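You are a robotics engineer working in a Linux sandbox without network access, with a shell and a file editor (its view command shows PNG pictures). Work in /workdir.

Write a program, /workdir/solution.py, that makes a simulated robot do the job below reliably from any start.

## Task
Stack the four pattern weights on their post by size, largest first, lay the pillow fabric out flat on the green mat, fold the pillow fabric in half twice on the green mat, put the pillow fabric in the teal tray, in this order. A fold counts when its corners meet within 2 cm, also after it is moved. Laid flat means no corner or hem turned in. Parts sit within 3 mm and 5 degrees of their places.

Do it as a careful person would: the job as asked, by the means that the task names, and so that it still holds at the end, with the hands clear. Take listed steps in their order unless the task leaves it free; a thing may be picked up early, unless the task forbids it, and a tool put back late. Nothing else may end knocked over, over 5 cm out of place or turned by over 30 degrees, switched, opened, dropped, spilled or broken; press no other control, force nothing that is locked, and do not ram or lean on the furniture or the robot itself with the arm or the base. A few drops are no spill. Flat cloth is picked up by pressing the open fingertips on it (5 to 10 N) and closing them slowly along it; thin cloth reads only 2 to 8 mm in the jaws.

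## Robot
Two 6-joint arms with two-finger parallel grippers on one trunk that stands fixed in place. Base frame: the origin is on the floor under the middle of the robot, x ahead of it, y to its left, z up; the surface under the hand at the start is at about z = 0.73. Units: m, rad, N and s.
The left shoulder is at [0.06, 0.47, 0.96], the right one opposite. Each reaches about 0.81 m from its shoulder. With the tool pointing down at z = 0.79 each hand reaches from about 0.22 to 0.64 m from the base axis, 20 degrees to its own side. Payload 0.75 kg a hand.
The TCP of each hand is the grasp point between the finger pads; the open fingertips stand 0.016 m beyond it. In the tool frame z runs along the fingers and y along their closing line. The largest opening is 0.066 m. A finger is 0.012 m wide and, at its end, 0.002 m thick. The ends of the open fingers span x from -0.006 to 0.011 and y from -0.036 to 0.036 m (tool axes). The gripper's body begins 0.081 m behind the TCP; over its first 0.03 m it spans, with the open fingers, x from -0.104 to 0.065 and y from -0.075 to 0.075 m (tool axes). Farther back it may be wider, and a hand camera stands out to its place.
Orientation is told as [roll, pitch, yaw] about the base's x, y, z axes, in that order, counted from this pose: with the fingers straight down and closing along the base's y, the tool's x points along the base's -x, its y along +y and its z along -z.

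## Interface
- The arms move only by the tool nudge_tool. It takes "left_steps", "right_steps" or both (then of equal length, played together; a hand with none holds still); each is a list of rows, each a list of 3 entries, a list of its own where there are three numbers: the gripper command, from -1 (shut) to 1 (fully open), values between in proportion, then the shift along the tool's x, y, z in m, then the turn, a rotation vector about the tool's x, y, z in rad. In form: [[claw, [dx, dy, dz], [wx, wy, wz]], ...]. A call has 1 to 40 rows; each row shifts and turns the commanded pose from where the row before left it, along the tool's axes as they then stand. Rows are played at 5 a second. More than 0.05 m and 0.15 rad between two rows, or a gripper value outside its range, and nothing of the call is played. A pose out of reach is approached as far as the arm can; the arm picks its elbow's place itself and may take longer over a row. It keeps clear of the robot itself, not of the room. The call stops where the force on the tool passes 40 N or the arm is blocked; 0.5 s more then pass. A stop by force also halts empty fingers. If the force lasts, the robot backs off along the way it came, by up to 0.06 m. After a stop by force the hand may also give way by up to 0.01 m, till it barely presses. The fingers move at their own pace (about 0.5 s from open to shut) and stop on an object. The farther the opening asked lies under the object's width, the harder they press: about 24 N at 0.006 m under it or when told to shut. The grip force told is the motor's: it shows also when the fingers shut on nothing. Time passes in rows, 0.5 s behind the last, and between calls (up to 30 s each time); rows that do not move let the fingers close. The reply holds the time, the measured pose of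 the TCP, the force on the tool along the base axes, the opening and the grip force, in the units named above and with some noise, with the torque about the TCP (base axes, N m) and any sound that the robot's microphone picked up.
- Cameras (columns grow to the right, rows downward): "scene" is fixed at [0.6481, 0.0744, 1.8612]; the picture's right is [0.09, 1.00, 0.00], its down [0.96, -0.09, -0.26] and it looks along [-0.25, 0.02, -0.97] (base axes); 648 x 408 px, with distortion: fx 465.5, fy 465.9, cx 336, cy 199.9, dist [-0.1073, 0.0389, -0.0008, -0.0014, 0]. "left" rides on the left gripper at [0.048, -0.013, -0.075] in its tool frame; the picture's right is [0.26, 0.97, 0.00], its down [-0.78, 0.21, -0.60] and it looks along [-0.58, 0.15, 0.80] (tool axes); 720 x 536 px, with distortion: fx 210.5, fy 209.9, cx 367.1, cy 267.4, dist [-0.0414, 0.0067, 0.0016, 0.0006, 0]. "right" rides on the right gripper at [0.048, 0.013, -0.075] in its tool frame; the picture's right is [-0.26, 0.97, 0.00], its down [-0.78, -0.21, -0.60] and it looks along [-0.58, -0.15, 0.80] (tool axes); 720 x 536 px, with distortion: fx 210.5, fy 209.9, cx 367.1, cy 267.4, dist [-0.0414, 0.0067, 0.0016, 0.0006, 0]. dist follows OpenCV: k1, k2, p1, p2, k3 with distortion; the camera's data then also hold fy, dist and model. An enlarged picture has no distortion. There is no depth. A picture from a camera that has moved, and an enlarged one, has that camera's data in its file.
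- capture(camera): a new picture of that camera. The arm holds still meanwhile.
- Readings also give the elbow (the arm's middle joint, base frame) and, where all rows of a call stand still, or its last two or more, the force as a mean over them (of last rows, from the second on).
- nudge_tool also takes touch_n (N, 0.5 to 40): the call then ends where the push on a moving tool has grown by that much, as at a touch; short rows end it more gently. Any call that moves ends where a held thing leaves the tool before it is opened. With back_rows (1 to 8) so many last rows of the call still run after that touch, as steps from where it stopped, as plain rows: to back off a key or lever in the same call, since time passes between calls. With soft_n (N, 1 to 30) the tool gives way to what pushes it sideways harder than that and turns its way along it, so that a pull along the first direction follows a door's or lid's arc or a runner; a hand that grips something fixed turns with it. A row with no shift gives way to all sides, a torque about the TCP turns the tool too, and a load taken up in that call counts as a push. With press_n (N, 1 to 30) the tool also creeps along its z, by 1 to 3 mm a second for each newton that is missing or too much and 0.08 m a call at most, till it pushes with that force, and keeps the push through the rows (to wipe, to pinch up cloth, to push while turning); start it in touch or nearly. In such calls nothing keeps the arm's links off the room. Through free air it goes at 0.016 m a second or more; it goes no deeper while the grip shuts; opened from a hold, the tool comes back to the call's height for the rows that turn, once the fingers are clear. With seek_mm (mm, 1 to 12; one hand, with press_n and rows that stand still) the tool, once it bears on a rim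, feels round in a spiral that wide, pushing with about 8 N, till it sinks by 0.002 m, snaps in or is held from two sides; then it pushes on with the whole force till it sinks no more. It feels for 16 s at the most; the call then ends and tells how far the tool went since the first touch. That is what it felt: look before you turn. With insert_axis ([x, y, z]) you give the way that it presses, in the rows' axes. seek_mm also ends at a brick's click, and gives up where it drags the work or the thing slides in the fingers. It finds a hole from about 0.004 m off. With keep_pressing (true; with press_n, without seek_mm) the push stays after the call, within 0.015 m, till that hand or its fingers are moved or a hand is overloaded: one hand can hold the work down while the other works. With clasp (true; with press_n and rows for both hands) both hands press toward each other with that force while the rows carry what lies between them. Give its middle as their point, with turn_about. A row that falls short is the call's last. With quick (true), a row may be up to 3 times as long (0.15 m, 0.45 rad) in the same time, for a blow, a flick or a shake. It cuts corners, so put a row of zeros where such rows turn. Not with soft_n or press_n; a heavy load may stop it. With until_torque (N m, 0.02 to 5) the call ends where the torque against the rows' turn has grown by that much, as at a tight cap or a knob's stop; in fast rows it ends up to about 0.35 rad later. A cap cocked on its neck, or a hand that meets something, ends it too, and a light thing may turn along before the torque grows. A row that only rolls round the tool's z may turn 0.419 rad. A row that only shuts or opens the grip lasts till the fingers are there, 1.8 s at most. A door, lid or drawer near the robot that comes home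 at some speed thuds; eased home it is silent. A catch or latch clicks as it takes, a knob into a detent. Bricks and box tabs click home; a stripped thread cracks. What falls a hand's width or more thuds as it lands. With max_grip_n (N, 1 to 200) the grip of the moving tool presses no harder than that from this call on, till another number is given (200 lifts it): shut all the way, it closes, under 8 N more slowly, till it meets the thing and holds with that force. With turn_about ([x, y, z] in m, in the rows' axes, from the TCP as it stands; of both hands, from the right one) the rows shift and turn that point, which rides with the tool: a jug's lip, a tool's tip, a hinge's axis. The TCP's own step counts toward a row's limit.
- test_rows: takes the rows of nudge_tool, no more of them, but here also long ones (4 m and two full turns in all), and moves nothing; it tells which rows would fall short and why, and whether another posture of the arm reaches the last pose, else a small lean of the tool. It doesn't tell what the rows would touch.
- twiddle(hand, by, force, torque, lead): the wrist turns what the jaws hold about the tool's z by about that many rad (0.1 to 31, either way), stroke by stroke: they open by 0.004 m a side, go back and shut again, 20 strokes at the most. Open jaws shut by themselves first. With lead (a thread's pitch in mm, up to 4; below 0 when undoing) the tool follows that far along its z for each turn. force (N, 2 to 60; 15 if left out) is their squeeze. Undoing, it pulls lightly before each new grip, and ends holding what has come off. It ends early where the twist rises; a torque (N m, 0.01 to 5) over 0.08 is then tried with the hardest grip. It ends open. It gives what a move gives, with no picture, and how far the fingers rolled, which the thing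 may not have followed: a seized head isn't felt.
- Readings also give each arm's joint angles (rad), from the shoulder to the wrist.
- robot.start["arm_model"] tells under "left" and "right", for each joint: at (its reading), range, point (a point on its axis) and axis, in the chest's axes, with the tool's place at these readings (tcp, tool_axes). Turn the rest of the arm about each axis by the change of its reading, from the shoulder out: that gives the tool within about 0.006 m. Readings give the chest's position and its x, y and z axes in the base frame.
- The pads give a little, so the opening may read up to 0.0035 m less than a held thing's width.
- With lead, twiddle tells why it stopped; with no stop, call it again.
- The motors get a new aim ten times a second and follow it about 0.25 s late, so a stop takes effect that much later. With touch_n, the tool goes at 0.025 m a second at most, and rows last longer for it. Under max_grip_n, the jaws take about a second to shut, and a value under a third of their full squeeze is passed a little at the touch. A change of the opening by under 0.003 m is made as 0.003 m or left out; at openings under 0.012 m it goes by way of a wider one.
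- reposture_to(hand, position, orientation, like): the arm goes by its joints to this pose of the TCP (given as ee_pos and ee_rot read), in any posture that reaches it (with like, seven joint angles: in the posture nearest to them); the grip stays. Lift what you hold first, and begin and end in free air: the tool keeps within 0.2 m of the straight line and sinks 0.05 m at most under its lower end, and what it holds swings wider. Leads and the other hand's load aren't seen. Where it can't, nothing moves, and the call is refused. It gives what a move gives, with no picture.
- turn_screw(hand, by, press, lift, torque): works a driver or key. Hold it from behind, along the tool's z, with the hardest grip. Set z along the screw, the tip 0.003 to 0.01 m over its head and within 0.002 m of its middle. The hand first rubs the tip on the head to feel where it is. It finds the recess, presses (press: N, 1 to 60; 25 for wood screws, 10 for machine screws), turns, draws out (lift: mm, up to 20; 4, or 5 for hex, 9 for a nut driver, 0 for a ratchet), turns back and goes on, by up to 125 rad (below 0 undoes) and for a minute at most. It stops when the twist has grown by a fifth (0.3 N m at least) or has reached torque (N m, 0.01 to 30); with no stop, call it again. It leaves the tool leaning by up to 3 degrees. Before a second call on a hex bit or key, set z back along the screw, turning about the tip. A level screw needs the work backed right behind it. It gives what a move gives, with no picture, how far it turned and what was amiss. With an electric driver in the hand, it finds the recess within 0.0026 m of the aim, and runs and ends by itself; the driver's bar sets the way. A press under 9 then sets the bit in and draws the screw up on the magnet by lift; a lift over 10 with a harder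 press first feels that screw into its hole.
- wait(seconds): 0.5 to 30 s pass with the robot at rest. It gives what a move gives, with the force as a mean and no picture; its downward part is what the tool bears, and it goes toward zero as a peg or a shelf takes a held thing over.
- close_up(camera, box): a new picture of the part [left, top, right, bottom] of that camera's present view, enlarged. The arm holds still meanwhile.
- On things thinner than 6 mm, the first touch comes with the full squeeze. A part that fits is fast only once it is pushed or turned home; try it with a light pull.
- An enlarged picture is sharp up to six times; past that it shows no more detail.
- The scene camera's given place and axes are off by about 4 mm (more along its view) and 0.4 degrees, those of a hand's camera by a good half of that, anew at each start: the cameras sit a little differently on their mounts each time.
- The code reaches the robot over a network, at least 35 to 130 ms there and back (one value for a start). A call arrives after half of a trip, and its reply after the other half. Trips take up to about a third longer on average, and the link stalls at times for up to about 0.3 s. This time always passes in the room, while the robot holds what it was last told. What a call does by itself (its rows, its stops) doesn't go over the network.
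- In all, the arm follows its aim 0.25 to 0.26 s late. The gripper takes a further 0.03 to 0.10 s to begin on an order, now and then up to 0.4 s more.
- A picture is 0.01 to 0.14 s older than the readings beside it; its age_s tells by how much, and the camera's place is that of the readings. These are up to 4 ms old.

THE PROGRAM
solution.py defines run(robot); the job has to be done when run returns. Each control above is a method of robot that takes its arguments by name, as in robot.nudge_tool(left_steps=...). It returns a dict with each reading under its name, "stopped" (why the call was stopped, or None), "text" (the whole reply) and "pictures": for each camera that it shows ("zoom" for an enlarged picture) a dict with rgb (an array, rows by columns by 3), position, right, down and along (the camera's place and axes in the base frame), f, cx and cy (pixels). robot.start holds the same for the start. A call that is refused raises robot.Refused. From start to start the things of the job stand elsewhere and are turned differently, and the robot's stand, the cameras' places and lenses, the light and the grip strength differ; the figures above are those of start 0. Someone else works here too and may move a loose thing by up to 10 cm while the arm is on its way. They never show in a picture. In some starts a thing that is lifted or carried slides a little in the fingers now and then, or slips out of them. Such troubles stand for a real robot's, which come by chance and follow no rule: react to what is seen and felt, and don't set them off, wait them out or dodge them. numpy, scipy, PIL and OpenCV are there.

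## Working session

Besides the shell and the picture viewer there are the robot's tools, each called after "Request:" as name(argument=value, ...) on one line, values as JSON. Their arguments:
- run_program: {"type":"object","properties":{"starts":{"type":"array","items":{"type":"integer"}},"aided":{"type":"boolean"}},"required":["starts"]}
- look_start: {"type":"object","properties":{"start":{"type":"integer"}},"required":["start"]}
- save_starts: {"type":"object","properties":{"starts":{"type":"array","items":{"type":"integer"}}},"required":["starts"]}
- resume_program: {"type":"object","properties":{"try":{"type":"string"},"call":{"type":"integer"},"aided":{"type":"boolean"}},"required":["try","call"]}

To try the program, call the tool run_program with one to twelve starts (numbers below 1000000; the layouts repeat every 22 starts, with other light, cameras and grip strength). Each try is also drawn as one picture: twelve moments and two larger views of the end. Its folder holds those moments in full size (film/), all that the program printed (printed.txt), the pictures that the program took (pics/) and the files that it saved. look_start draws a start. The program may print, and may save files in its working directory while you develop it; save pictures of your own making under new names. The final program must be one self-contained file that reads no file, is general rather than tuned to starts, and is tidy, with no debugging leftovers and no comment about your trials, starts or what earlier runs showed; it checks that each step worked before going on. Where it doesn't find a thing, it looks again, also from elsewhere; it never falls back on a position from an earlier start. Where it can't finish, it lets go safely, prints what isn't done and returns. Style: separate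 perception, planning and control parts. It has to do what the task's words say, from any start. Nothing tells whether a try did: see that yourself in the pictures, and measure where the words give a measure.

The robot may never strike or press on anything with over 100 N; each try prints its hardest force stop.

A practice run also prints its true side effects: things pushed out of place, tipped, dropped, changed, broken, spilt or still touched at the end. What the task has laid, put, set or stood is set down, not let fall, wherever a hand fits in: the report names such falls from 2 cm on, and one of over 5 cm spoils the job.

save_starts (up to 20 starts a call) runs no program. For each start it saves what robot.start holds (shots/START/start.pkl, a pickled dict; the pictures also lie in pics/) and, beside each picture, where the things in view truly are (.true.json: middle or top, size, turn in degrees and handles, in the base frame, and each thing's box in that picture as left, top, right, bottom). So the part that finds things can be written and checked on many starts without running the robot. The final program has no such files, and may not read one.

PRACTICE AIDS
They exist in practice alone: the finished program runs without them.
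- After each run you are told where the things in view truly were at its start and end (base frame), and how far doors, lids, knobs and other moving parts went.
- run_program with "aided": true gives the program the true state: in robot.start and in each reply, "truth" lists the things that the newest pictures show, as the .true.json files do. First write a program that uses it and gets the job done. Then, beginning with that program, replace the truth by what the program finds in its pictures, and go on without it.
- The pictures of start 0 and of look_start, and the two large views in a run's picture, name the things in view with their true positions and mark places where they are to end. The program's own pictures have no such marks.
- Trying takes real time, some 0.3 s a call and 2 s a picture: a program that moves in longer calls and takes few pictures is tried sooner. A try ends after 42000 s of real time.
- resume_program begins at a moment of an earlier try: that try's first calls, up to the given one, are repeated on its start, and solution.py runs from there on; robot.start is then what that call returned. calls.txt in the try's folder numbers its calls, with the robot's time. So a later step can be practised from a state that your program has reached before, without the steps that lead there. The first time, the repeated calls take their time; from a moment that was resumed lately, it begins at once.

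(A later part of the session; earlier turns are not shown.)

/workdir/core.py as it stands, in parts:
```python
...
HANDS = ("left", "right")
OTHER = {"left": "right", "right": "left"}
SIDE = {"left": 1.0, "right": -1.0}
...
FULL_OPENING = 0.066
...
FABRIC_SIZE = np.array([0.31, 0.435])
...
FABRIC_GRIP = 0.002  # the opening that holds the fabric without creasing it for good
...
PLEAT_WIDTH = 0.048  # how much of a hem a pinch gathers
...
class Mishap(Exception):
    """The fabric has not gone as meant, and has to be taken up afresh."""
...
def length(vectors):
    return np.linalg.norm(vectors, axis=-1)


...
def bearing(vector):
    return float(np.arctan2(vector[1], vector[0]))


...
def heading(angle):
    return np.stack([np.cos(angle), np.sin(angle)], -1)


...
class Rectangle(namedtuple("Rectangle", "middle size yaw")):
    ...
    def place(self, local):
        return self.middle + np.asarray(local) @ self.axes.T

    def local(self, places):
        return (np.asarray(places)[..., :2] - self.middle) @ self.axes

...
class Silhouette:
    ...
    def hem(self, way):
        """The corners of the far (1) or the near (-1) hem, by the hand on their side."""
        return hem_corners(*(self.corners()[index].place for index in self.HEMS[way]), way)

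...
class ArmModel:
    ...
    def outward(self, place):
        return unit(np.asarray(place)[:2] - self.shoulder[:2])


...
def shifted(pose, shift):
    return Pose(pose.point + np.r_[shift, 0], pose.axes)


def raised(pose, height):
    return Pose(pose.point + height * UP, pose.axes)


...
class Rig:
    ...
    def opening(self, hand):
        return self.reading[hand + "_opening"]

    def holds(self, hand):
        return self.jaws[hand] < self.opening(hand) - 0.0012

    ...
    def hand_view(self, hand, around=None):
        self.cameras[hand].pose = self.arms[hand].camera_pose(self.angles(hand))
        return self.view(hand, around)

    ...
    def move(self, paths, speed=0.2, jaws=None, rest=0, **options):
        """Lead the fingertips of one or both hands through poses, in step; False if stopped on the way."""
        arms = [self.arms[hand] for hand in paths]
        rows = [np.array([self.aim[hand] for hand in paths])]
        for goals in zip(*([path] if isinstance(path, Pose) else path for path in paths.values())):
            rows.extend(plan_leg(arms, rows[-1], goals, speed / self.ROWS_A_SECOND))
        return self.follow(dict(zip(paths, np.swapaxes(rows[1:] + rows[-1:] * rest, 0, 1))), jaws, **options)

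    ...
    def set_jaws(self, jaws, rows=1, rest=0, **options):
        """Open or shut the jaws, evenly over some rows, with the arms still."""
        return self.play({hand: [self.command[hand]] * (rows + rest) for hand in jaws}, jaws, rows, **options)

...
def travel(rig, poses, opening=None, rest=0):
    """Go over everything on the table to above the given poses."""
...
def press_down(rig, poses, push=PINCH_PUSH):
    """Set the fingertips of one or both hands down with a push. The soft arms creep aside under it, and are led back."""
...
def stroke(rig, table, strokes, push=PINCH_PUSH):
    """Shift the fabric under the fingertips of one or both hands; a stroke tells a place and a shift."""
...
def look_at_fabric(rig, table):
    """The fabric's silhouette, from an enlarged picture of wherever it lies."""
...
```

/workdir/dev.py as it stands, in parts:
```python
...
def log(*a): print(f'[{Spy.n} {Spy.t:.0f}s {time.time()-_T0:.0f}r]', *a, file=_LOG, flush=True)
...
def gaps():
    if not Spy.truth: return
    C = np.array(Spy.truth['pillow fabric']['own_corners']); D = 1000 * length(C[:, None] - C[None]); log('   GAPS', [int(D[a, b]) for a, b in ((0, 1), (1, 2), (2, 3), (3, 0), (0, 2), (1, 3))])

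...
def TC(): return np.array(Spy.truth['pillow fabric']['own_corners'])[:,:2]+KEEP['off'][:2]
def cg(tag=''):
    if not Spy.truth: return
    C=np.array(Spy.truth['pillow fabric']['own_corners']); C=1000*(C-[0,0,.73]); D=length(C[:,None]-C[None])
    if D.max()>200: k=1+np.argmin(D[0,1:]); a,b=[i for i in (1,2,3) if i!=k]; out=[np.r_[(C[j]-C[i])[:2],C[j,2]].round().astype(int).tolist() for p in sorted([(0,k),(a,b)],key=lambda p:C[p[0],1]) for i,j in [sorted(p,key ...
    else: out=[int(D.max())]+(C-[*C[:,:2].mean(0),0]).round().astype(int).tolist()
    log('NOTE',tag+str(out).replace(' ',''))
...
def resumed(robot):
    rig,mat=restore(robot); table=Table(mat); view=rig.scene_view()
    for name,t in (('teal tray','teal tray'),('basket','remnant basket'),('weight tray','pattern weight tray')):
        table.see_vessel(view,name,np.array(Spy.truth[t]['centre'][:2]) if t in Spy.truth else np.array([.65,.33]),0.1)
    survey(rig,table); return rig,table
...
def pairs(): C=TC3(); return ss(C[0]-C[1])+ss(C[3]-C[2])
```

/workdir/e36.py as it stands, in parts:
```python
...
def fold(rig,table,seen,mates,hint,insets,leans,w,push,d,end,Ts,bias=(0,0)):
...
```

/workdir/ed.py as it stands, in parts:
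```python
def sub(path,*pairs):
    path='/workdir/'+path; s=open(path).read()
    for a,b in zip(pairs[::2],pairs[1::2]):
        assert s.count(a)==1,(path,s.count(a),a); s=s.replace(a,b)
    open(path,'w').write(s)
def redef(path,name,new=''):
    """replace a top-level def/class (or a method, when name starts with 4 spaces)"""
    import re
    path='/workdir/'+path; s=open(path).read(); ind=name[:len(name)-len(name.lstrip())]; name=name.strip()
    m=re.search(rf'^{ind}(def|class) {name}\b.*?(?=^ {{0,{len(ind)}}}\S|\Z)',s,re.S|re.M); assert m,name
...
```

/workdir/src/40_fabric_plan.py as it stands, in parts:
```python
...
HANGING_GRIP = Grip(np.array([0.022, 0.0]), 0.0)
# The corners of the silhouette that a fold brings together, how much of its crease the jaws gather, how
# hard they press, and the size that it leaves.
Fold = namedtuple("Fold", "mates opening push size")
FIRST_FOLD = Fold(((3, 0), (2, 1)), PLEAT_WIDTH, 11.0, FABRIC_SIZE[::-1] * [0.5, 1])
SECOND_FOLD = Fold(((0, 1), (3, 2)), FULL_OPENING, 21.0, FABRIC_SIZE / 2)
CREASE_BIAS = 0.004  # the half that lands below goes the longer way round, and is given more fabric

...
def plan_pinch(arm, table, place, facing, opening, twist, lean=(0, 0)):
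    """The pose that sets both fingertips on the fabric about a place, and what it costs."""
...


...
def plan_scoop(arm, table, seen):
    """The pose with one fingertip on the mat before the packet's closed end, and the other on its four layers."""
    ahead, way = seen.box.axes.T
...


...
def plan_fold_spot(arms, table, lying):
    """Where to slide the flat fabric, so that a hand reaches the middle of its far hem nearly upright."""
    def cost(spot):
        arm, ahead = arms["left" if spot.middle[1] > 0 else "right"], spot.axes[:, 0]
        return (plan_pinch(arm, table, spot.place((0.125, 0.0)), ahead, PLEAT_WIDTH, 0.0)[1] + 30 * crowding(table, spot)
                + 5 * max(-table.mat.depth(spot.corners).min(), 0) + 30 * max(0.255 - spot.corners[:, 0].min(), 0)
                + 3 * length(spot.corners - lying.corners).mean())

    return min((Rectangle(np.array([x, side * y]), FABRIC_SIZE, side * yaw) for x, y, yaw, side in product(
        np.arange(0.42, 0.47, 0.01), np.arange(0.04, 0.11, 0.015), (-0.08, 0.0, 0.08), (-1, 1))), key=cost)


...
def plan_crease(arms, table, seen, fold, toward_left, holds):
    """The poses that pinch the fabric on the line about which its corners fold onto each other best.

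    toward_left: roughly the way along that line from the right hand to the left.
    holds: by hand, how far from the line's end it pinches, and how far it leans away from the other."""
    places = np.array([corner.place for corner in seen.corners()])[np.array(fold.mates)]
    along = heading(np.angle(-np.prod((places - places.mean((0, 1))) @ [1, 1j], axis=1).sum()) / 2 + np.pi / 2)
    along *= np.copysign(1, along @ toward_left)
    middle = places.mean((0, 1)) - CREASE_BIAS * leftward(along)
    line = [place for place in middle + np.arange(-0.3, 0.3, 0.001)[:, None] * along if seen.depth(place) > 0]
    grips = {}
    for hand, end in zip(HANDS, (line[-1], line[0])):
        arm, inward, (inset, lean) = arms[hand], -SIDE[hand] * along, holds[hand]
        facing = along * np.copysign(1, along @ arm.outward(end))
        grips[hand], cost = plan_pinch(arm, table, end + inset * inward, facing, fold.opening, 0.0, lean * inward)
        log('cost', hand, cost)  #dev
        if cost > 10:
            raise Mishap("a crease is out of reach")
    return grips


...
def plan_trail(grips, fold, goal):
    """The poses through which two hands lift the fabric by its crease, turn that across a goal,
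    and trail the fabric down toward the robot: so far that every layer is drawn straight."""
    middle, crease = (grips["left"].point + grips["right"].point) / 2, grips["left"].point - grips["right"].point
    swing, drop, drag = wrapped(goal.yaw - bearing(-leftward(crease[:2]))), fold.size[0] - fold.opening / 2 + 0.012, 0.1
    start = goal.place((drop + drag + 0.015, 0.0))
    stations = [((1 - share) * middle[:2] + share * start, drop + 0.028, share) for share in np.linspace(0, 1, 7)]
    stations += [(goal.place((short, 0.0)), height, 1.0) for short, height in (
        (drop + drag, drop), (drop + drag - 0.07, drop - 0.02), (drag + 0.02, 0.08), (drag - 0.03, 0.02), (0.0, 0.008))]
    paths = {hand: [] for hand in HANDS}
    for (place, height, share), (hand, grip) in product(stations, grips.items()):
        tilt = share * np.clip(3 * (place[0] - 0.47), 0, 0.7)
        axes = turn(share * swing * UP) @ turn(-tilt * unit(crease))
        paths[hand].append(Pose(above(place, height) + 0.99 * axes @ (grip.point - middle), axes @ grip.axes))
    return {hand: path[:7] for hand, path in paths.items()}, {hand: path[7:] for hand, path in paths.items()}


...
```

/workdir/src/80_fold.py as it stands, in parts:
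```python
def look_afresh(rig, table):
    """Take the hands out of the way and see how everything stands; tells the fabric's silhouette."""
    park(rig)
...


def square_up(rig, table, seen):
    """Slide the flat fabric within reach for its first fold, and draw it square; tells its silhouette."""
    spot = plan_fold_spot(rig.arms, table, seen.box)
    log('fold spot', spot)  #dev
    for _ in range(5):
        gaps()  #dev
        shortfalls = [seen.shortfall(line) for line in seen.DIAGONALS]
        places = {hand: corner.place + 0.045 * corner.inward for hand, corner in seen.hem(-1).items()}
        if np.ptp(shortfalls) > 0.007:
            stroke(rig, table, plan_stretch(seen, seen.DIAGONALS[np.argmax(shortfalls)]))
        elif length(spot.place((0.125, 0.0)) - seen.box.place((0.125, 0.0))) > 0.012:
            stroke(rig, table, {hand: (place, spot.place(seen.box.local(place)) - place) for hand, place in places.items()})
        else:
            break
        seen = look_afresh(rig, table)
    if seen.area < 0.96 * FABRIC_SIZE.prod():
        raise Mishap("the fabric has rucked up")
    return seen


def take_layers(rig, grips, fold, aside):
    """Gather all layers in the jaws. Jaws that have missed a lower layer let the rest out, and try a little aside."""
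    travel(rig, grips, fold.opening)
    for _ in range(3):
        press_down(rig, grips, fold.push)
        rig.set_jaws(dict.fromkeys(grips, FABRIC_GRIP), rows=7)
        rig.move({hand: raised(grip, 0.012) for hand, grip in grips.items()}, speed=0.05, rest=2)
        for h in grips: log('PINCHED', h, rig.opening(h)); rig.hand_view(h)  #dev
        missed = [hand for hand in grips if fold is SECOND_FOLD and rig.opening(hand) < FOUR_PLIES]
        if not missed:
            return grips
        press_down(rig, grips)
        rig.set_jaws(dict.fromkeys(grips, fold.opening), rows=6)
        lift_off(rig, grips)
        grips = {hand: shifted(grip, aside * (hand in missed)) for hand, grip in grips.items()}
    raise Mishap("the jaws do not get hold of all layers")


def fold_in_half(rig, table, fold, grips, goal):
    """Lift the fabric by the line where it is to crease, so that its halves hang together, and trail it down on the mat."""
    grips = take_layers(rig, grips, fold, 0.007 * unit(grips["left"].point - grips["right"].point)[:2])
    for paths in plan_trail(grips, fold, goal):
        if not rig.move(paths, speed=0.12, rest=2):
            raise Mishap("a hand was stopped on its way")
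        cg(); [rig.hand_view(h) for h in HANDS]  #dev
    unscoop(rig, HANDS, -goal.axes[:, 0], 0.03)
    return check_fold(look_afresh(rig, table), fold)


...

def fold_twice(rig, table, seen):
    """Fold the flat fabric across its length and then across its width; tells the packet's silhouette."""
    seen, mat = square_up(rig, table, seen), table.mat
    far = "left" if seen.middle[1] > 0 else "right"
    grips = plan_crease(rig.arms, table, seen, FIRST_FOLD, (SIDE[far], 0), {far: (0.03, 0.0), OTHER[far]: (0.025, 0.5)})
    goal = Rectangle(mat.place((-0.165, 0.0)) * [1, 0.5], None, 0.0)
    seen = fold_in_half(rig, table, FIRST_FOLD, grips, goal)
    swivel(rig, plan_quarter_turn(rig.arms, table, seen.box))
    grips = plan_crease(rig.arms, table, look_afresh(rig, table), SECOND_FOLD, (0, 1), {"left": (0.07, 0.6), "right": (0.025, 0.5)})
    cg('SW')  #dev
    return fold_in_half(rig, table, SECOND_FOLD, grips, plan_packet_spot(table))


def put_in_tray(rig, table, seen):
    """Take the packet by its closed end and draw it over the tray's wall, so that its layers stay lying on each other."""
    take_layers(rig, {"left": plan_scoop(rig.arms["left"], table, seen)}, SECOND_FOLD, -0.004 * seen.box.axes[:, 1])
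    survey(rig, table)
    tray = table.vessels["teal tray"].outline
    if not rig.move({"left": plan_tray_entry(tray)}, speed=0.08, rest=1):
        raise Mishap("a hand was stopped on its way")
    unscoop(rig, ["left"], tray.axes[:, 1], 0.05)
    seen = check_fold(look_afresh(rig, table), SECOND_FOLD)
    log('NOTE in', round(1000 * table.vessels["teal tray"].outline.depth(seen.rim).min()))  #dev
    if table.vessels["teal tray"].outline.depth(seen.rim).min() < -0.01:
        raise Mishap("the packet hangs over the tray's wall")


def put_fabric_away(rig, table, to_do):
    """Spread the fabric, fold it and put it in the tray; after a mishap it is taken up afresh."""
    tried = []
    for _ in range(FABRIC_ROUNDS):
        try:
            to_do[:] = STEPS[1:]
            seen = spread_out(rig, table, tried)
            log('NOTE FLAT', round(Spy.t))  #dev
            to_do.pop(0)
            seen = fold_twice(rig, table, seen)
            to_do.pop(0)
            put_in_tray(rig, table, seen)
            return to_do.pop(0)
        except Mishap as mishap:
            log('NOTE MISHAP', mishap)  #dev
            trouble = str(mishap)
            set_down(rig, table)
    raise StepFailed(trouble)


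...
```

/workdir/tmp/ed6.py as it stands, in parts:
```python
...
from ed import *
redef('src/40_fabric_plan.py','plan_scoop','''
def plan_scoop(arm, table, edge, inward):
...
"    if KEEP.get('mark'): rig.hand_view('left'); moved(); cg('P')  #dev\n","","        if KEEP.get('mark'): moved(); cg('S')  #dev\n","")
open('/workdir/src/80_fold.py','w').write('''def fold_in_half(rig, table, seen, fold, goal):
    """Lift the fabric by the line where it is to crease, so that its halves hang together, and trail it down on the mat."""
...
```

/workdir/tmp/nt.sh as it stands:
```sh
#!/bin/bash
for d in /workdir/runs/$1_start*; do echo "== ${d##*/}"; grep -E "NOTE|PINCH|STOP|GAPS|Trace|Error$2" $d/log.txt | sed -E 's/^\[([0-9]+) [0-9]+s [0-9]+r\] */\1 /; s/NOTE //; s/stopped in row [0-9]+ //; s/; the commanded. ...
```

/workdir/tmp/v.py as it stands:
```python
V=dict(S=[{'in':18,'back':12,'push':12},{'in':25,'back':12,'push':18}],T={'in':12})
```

View /workdir/tmp/a.png

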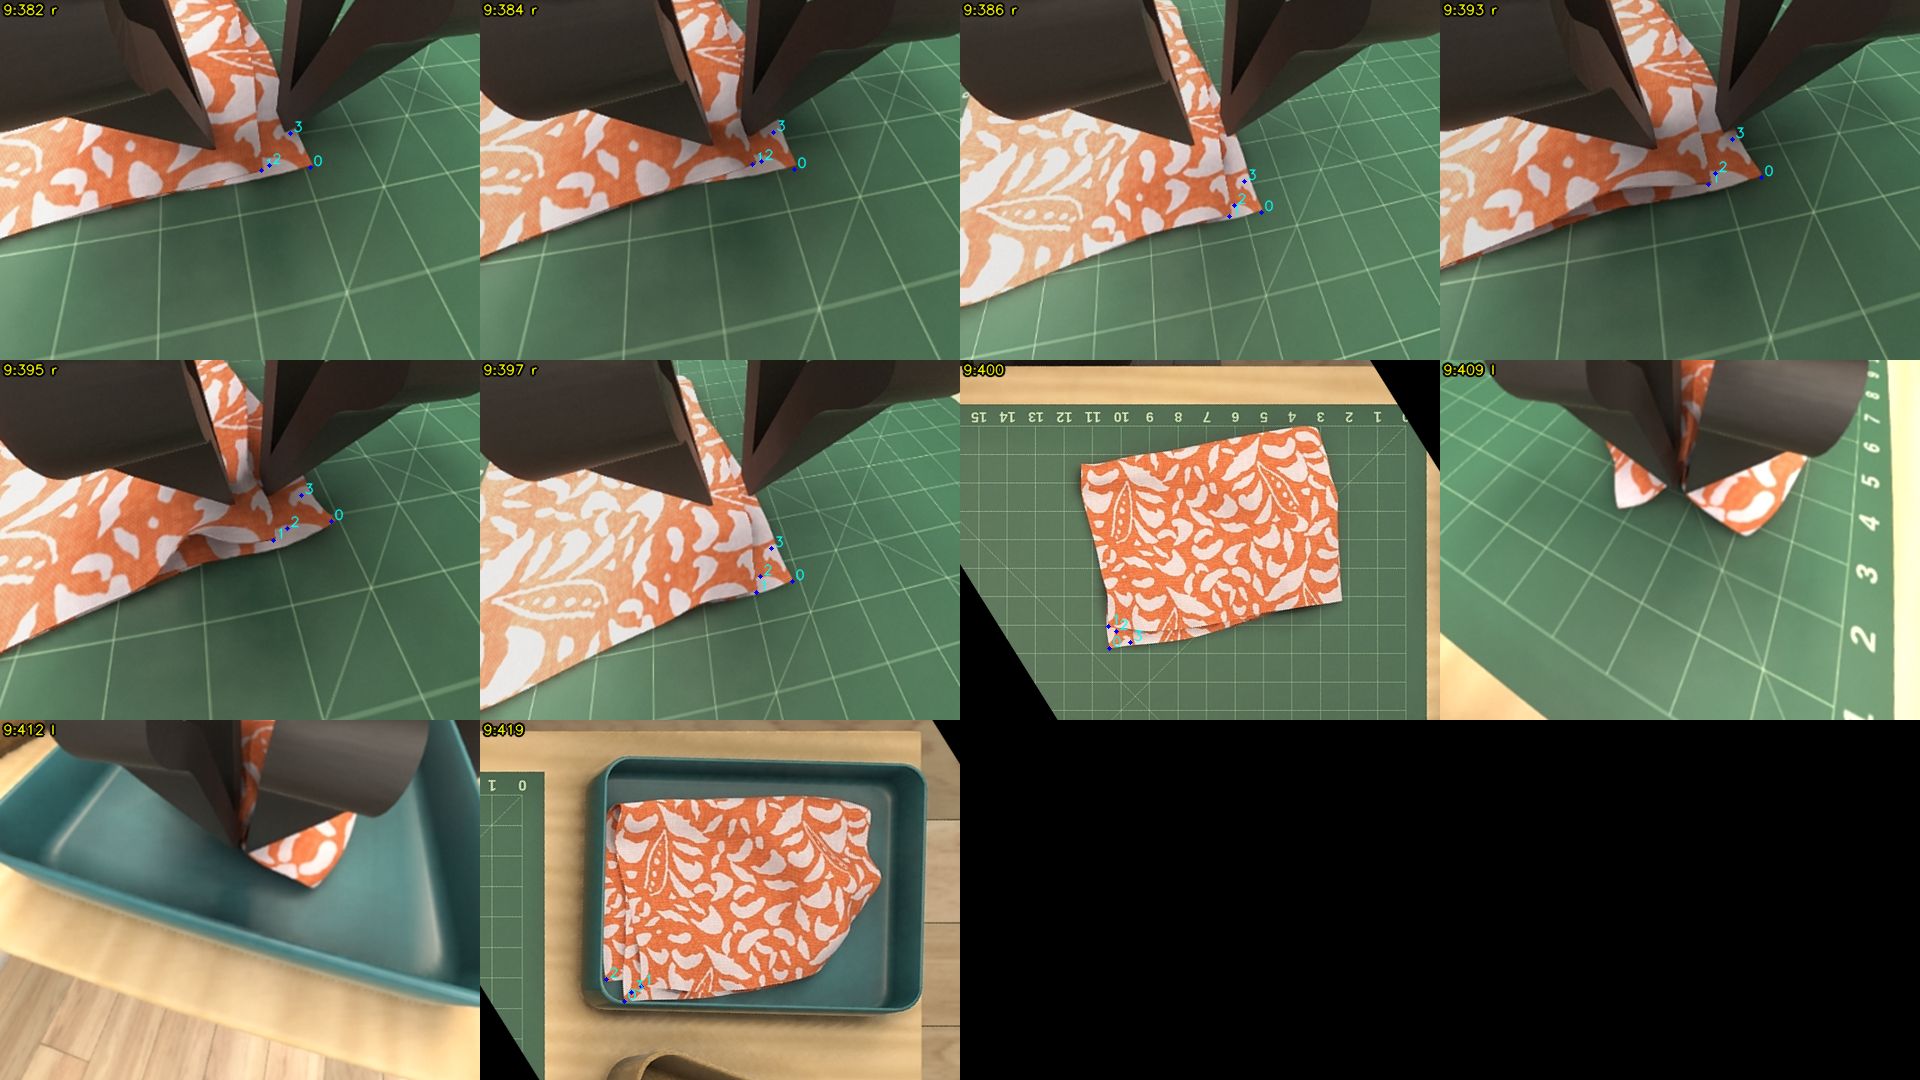

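```bash
cd /workdir; for a in "5 12[2-9]|130" "10 16[4-8]" ; do set -- $a; grep -E "^\[($2) " runs/069_start$1/log.txt | grep -E "STOP|>>|cost|spot|seen|PINCH" | cut -c1-330; done; grep -E "fold spot|cost|seen" runs/069_start3/log.txt | sed -n 5,13p | cut -c1-200;  grep -E "fold spot|cost" runs/069_start9/log.txt | cut -c1-200; sed -n '/^class Arm/,$p' src/30_arm.py | grep -A14 "def overreach\|def within"; cat ed.py
```

```text
[122 168s 514r]    seen 0.1349 Rectangle(middle=array([0.434 , 0.0523]), size=array([0.3267, 0.4413]), yaw=np.float64(0.08613119863890772))
[122 168s 514r] cost left 0.7699300031372154
[122 168s 514r] cost right 0.00040000000000004095
[125 175s 520r]    >> nudge_tool ['stopped in row 1 (left hand): the arm was blocked (arm near the other arm); the commanded pose is now the measured one']
[125 175s 520r] STOP stopped in row 1 (left hand): the arm was blocked (arm near the other arm); the commanded pose is now the measured one
[127 180s 535r]    >> nudge_tool ['left hand out of reach, approached as far as the arm can: row 1 (row 1: the arm would meet the other arm; short by 0.005 m and 0.0 rad)']
[127 180s 535r] STOP None
[127 180s 535r] PINCHED left 0.0025
[128 180s 537r] PINCHED right 0.0029
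[130 182s 542r]    >> nudge_tool ['left hand out of reach, approached as far as the arm can: row 3 (row 3: the arm would meet the other arm; short by 0.015 m and 0.0 rad)', 'right hand out of reach, approached as far as the arm can: row 3 (row 3: the arm would meet the other arm; short by 0.018 m and 0.0 rad)']
[130 182s 542r] STOP None
[165 225s 593r]    >> nudge_tool ['right hand out of reach, approached as far as the arm can: row 1 (row 1: the arm would meet the other arm; short by 0.009 m and 0.017 rad)']
[165 225s 593r] STOP None
[165 225s 593r] PINCHED left 0.002
[166 225s 594r] PINCHED right 0.0025
[168 226s 598r]    >> nudge_tool ['stopped in row 1 (left hand): the arm was blocked (arm near the other arm); the commanded pose is now the measured one']
[168 226s 598r] STOP stopped in row 1 (left hand): the arm was blocked (arm near the other arm); the commanded pose is now the measured one
[113 144s 431r]    seen 0.1366 Rectangle(middle=array([0.4561, 0.0438]), size=array([0.3291, 0.446 ]), yaw=np.float64(0.055976933018105066))
[113 144s 433r] fold spot Rectangle(middle=array([0.42, 0.04]), size=array([0.31 , 0.435]), yaw=0.0)
[126 163s 467r]    seen 0.1363 Rectangle(middle=array([0.4583, 0.0414]), size=array([0.3263, 0.4448]), yaw=np.float64(0.0552915934787084))
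[139 180s 499r]    seen 0.1363 Rectangle(middle=array([0.4601, 0.0399]), size=array([0.326 , 0.4462]), yaw=np.float64(0.06359971981218489))
[152 196s 537r]    seen 0.1364 Rectangle(middle=array([0.4622, 0.0386]), size=array([0.3264, 0.4465]), yaw=np.float64(0.07162316254751032))
[164 212s 567r]    seen 0.1357 Rectangle(middle=array([0.4646, 0.0378]), size=array([0.3255, 0.4445]), yaw=np.float64(0.08120668921059336))
[177 229s 600r]    seen 0.1359 Rectangle(middle=array([0.4664, 0.0374]), size=array([0.3253, 0.4451]), yaw=np.float64(0.08856402958420874))
[177 229s 600r] cost left 55.9051299933674
[181 232s 605r]    seen 0.1359 Rectangle(middle=array([0.4661, 0.0373]), size=array([0.325, 0.445]), yaw=np.float64(0.08833527236894934))
[110 150s 436r] fold spot Rectangle(middle=array([ 0.43 , -0.055]), size=array([0.31 , 0.435]), yaw=-0.0)
[171 233s 587r] cost left 0.00040000000000003997
[171 233s 587r] cost right 34.67225360658745
[175 236s 594r] fold spot Rectangle(middle=array([ 0.43 , -0.055]), size=array([0.31 , 0.435]), yaw=-0.0)
[236 318s 746r] cost left 34.13188150527621
[277 369s 889r] fold spot Rectangle(middle=array([ 0.43 , -0.055]), size=array([0.31 , 0.435]), yaw=-0.08)
[311 415s 979r] cost left 0.0004000000000000415
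[311 415s 979r] cost right 0.35999999999999877
[347 474s 1141r] cost left 1.2580655879223521e-30
[347 474s 1141r] cost right 0.0004000000000000411
    def overreach(self, point, axes):
        """By how much the wrist would have to go beyond its reach."""
        lowest = self.limits[1, 1] - 0.025
        stretched = [(lowest, bend) for bend in np.linspace(1.7, 0.7, 6)] + [(lowest - k / 6, 0.7) for k in range(1, 8)]
        tips = [self.tip_pose(np.array([bearing(self.outward(point)), lift, bend, 0, 0.5, 0])) for lift, bend in stretched]
        farthest = np.array([tip.point - self.hand_length * tip.axes[:, 2] for tip in tips]) - self.shoulder
        wrist = point - self.hand_length * axes[..., 2] - self.shoulder
        return length(wrist[..., :2]) - np.interp(wrist[..., 2], farthest[:, 2], length(farthest[:, :2]))

    def within(self, place, radius):
        """A place, drawn in toward the shoulder if it lies farther out than a radius."""
        return self.shoulder[:2] + self.outward(place) * min(radius, length(place[:2] - self.shoulder[:2]))

    def outward(self, place):
        return unit(np.asarray(place)[:2] - self.shoulder[:2])


def plan_leg(arms, angles, goals, stride):
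    """Rows of joint angles that lead arms straight to their goals, in step.

    The rows lie closer together where the big joints would turn too fast to keep up with each other."""
    legs = [(arm.tip_pose(start), goal) for arm, start, goal in zip(arms, angles, goals)]
    count = max(max(length(end.point - begin.point) / stride, length(turn_vector(begin.axes.T @ end.axes)) / 0.125, 1)
                for begin, end in legs)
def sub(path,*pairs):
    path='/workdir/'+path; s=open(path).read()
    for a,b in zip(pairs[::2],pairs[1::2]):
        assert s.count(a)==1,(path,s.count(a),a); s=s.replace(a,b)
    open(path,'w').write(s)
def redef(path,name,new=''):
    """replace a top-level def/class (or a method, when name starts with 4 spaces)"""
    import re
    path='/workdir/'+path; s=open(path).read(); ind=name[:len(name)-len(name.lstrip())]; name=name.strip()
    m=re.search(rf'^{ind}(def|class) {name}\b.*?(?=^ {{0,{len(ind)}}}\S|\Z)',s,re.S|re.M); assert m,name
    new=new.strip('\n'); tail=m.group(0)[len(m.group(0).rstrip('\n')):]
    open(path,'w').write(s[:m.start()]+(new+tail if new else '')+s[m.end():])
```

```bash
cd /workdir; cp -r src tmp/src_080; python3 - <<'EOF'
from ed import *
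sub('src/40_fabric_plan.py',
'''# The corners of the silhouette that a fold brings together, how much of its crease the jaws gather, how
# hard they press, and the size that it leaves.
Fold = namedtuple("Fold", "mates opening push size")
FIRST_FOLD = Fold(((3, 0), (2, 1)), PLEAT_WIDTH, 11.0, FABRIC_SIZE[::-1] * [0.5, 1])
SECOND_FOLD = Fold(((0, 1), (3, 2)), FULL_OPENING, 21.0, FABRIC_SIZE / 2)
CREASE_BIAS = 0.004 ''','''# How much fabric the jaws gather, how hard they press on it, and between which openings they then hold
# a clean pleat: a thinner one lacks a layer, and a thicker one is bunched.
Pleat = namedtuple("Pleat", "width push thickness")
SINGLE_PLEAT = Pleat(PLEAT_WIDTH, 11.0, (0.0, 0.004))
DOUBLE_PLEAT = Pleat(FULL_OPENING, 21.0, (0.0029, 0.0045))
PACKET_PLEAT = Pleat(FULL_OPENING, 21.0, (0.0029, 0.02))
# The corners of the silhouette that a fold brings together, how its crease is taken, and the size that it leaves.
Fold = namedtuple("Fold", "mates pleat size")
FIRST_FOLD = Fold(((3, 0), (2, 1)), SINGLE_PLEAT, FABRIC_SIZE[::-1] * [0.5, 1])
SECOND_FOLD = Fold(((0, 1), (3, 2)), DOUBLE_PLEAT, FABRIC_SIZE / 2)
# How far from a crease's end a hand pinches, how far it leans away from the other, and how its pleat slants.
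Hold = namedtuple("Hold", "inset lean slant")
CREASE_BIAS = 0.002 ''',
'''        arm, inward, (inset, lean) = arms[hand], -SIDE[hand] * along, holds[hand]
        facing = along * np.copysign(1, along @ arm.outward(end))
        grips[hand], cost = plan_pinch(arm, table, end + inset * inward, facing, fold.opening, 0.0, lean * inward)
''','''        arm, inward, (inset, lean, slant) = arms[hand], -SIDE[hand] * along, holds[hand]
        facing = heading(bearing(along) + slant) * np.copysign(1, along @ arm.outward(end))
        grips[hand], cost = plan_pinch(arm, table, end + inset * inward, facing, fold.pleat.width, 0.0, lean * inward)
''','''    toward_left: roughly the way along that line from the right hand to the left.
    holds: by hand, how far from the line's end it pinches, and how far it leans away from the other."""''','''    toward_left: roughly the way along that line from the right hand to the left."""''',
'fold.opening / 2 + 0.012','fold.pleat.width / 2 + 0.012',
'spot.place((0.125, 0.0)), ahead','spot.place((0.135, 0.0)), ahead','0.255 - spot.corners','0.24 - spot.corners','np.arange(0.42, 0.47, 0.01), np.arange(0.04, 0.11, 0.015)','np.arange(0.4, 0.45, 0.01), np.arange(0.04, 0.11, 0.015)',
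'+ 5 * max(-table.mat.depth','+ 2 * max(-table.mat.depth')
redef('src/80_fold.py','square_up','''
def slide_within_reach(rig, table, seen):
    """Slide the flat fabric to where the hands reach both ends of its first crease; tells its silhouette."""
    spot = plan_fold_spot(rig.arms, table, seen.box)
    log('fold spot', spot)  #dev
    for _ in range(3):
        gaps()  #dev
        if length(spot.place((0.125, 0.0)) - seen.box.place((0.125, 0.0))) < 0.012:
            break
        places = {hand: corner.place + 0.045 * corner.inward for hand, corner in seen.hem(-1).items()}
        stroke(rig, table, {hand: (place, spot.place(seen.box.local(place)) - place) for hand, place in places.items()})
        seen = look_afresh(rig, table)
    if seen.area < 0.96 * FABRIC_SIZE.prod():
        raise Mishap("the fabric has rucked up")
    return seen
''')
redef('src/80_fold.py','take_layers','''
def take_pleats(rig, grips, pleat, aside):
    """Gather all layers in clean pleats; tells the grips. Jaws that have not got one let it out, and try a little aside."""
    grips, trying = dict(grips), grips
    if not travel(rig, grips, pleat.width):
        raise Mishap("a hand was stopped on its way")
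    for way in (1, -2, 1.5, -1, 0):
        press_down(rig, trying, pleat.push)
        rig.set_jaws(dict.fromkeys(trying, FABRIC_GRIP), rows=7)
        rig.move({hand: raised(grip, 0.012) for hand, grip in trying.items()}, speed=0.05, rest=2)
        for h in trying: log('PINCHED', h, rig.opening(h))  #dev
        grips.update(trying)
        trying = {hand: grip for hand, grip in trying.items() if not pleat.thickness[0] < rig.opening(hand) < pleat.thickness[1]}
        if not trying:
            return grips
        press_down(rig, trying)
        rig.set_jaws(dict.fromkeys(trying, pleat.width), rows=6)
        rig.move({hand: raised(grip, 0.03) for hand, grip in trying.items()}, speed=0.1)
        trying = {hand: shifted(grip, way * aside) for hand, grip in trying.items()}
    raise Mishap("the jaws get no clean hold of all layers")
''')
sub('src/80_fold.py','take_layers(rig, grips, fold, 0.007 *','take_pleats(rig, grips, fold.pleat, 0.004 *',
'square_up(rig, table, seen), table.mat','slide_within_reach(rig, table, seen), table.mat',
'{far: (0.03, 0.0), OTHER[far]: (0.025, 0.5)}','{far: Hold(0.03, 0.0, slant), OTHER[far]: Hold(0.025, 0.5, slant)}',
'{"left": (0.07, 0.6), "right": (0.025, 0.5)}','{"left": Hold(0.011, 0.1, P["slant2"]), "right": Hold(P["inset"], P["lean"], P["slant2"])}',
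'def fold_twice(rig, table, seen):','def fold_twice(rig, table, seen, slant):',
'take_layers(rig, {"left": plan_scoop(rig.arms["left"], table, seen)}, SECOND_FOLD,','take_pleats(rig, {"left": plan_scoop(rig.arms["left"], table, seen)}, PACKET_PLEAT,',
'seen = fold_twice(rig, table, seen)','seen = fold_twice(rig, table, seen, P["slant"] * true_slant())',
"        cg(); [rig.hand_view(h) for h in HANDS]  #dev","        cg()  #dev")
sub('dev.py','''    if D.max()>200: k=1+np.argmin(D[0,1:]); a,b=[i for i in (1,2,3) if i!=k]; out=[np.r_[(C[j]-C[i])[:2],C[j,2]].round().astype(int).tolist() for p in sorted([(0,k),(a,b)],key=lambda p:C[p[0],1]) for i,j in [sorted(p,key=lambda i:C[i,2])]]''','''    if D.max()>200: out=pairs()''')
EOF
cat >> dev.py <<'EOF'
P=dict(slant=0.3,slant2=0.,inset=0.025,lean=0.5)
def true_slant(): d=TC()[1]-TC()[3]; return np.sign(d[0]*d[1])
EOF
cat > e46.py <<'EOF'
def main(robot):
    rig,table=resumed(robot); P.update(V); log('NOTE',str(V).replace("'",'').replace(' ','')); seen=look_at_fabric(rig,table)
    if V.get('stay'): globals()['slide_within_reach']=lambda r,t,s:s
    log('NOTE',true_slant()); seen=fold_twice(rig,table,seen,P['slant']*true_slant())
    if V.get('tray'): put_in_tray(rig,table,seen)
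EOF
./v.sh e46.py "dict(slant=0.35,inset=0.014,lean=0.35,tray=1)" 069_start7:134
```

```text
(no output)
```

Request:
resume_program(try="069_start7", call=134, aided=true)

```text
start 7: the program ran to its end; ended at 205 s after 15 calls; force stops 0; side effects: none; picture: runs/081_start7/film.png
truly, at the start (base frame, m): weight post middle [0.573, -0.366, 0.772], turned 131.0 degrees; large pattern weight middle [0.403, -0.447, 0.744], turned -94.0 degrees; medium pattern weight middle [0.324, -0.37, 0.744], turned 111.0 degrees; small pattern weight middle [0.325, -0.443, 0.744], turned 1.0 degrees; tiny pattern weight middle [0.408, -0.371, 0.744], turned -94.0 degrees; pillow fabric middle [0.65, 0.318, 0.753], its own corners [[0.746, 0.395, 0.745], [0.574, 0.422, 0.739], [0.54, 0.251, 0.739], [0.741, 0.222, 0.747]], 27% lying open; green mat top [0.475, -0.025, 0.73], turned 90.0 degrees; fabric tray top [0.394, 0.366, 0.734], turned -94.0 degrees; pattern weight tray middle [0.358, -0.414, 0.736], turned -94.0 degrees; teal tray middle [0.394, 0.366, 0.75], turned -94.0 degrees; remnant basket middle [0.65, 0.315, 0.76], turned -100.0 degrees
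truly, at the end (base frame, m): weight post middle [0.573, -0.366, 0.772], turned 131.0 degrees; large pattern weight middle [0.403, -0.447, 0.744], turned -94.0 degrees; medium pattern weight middle [0.324, -0.37, 0.744], turned 111.0 degrees; small pattern weight middle [0.325, -0.443, 0.744], turned 1.0 degrees; tiny pattern weight middle [0.408, -0.371, 0.744], turned -94.0 degrees; pillow fabric middle [0.421, -0.072, 0.731], its own corners [[0.259, -0.292, 0.732], [0.263, 0.136, 0.731], [0.576, 0.143, 0.731], [0.567, -0.291, 0.732]], 99% lying open; green mat top [0.475, -0.025, 0.73], turned 90.0 degrees; fabric tray top [0.394, 0.366, 0.734], turned -94.0 degrees; teal tray middle [0.394, 0.366, 0.75], turned -94.0 degrees; pattern weight tray middle [0.358, -0.414, 0.736], turned -94.0 degrees
y", line 2016, in run
    try: main(spy)
         ~~~~^^^^^
  File "solution.py", line 2084, in main
    log('NOTE',true_slant()); seen=fold_twice(rig,table,seen,P['slant']*true_slant())
                                   ~~~~~~~~~~^^^^^^^^^^^^^^^^^^^^^^^^^^^^^^^^^^^^^^^^
  File "solution.py", line 1902, in fold_twice
    grips = plan_crease(rig.arms, table, seen, FIRST_FOLD, (SIDE[far], 0), {far: Hold(0.03, 0.0, slant), OTHER[far]: Hold(0.025, 0.5, slant)})
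  File "solution.py", line 1057, in plan_crease
    raise Mishap("a crease is out of reach")
<run_path>.Mishap: a crease is out of reach
```

```bash
cd /workdir; tmp/nt.sh 081; R=0.2 python3 tmp/hv.py 081 4 7:150-480
```

```text
== 081_start7
136 {slant:0.35,inset:0.014,lean:0.35,tray:1}|138 -1.0|138 GAPS [430, 312, 435, 308, 535, 529]|149 GAPS [428, 313, 434, 308, 538, 524]|149 Traceback (most recent call last):|    log('NOTE',true_slant()); seen=fold_twice(rig,table,seen,P['slant']*true_slant())|Traceback (most recent call last):
  File "/workdir/tmp/hv.py", line 22, in <module>
    sheet(ims,cols,labels=lab)
    ~~~~~^^^^^^^^^^^^^^^^^^^^^
  File "/workdir/ld.py", line 18, in sheet
    H=max(i.shape[0] for i in ims); W=max(i.shape[1] for i in ims); M=np.zeros((H*((len(ims)+cols-1)//cols),W*cols,3),np.uint8)
ValueError: max() iterable argument is empty
```

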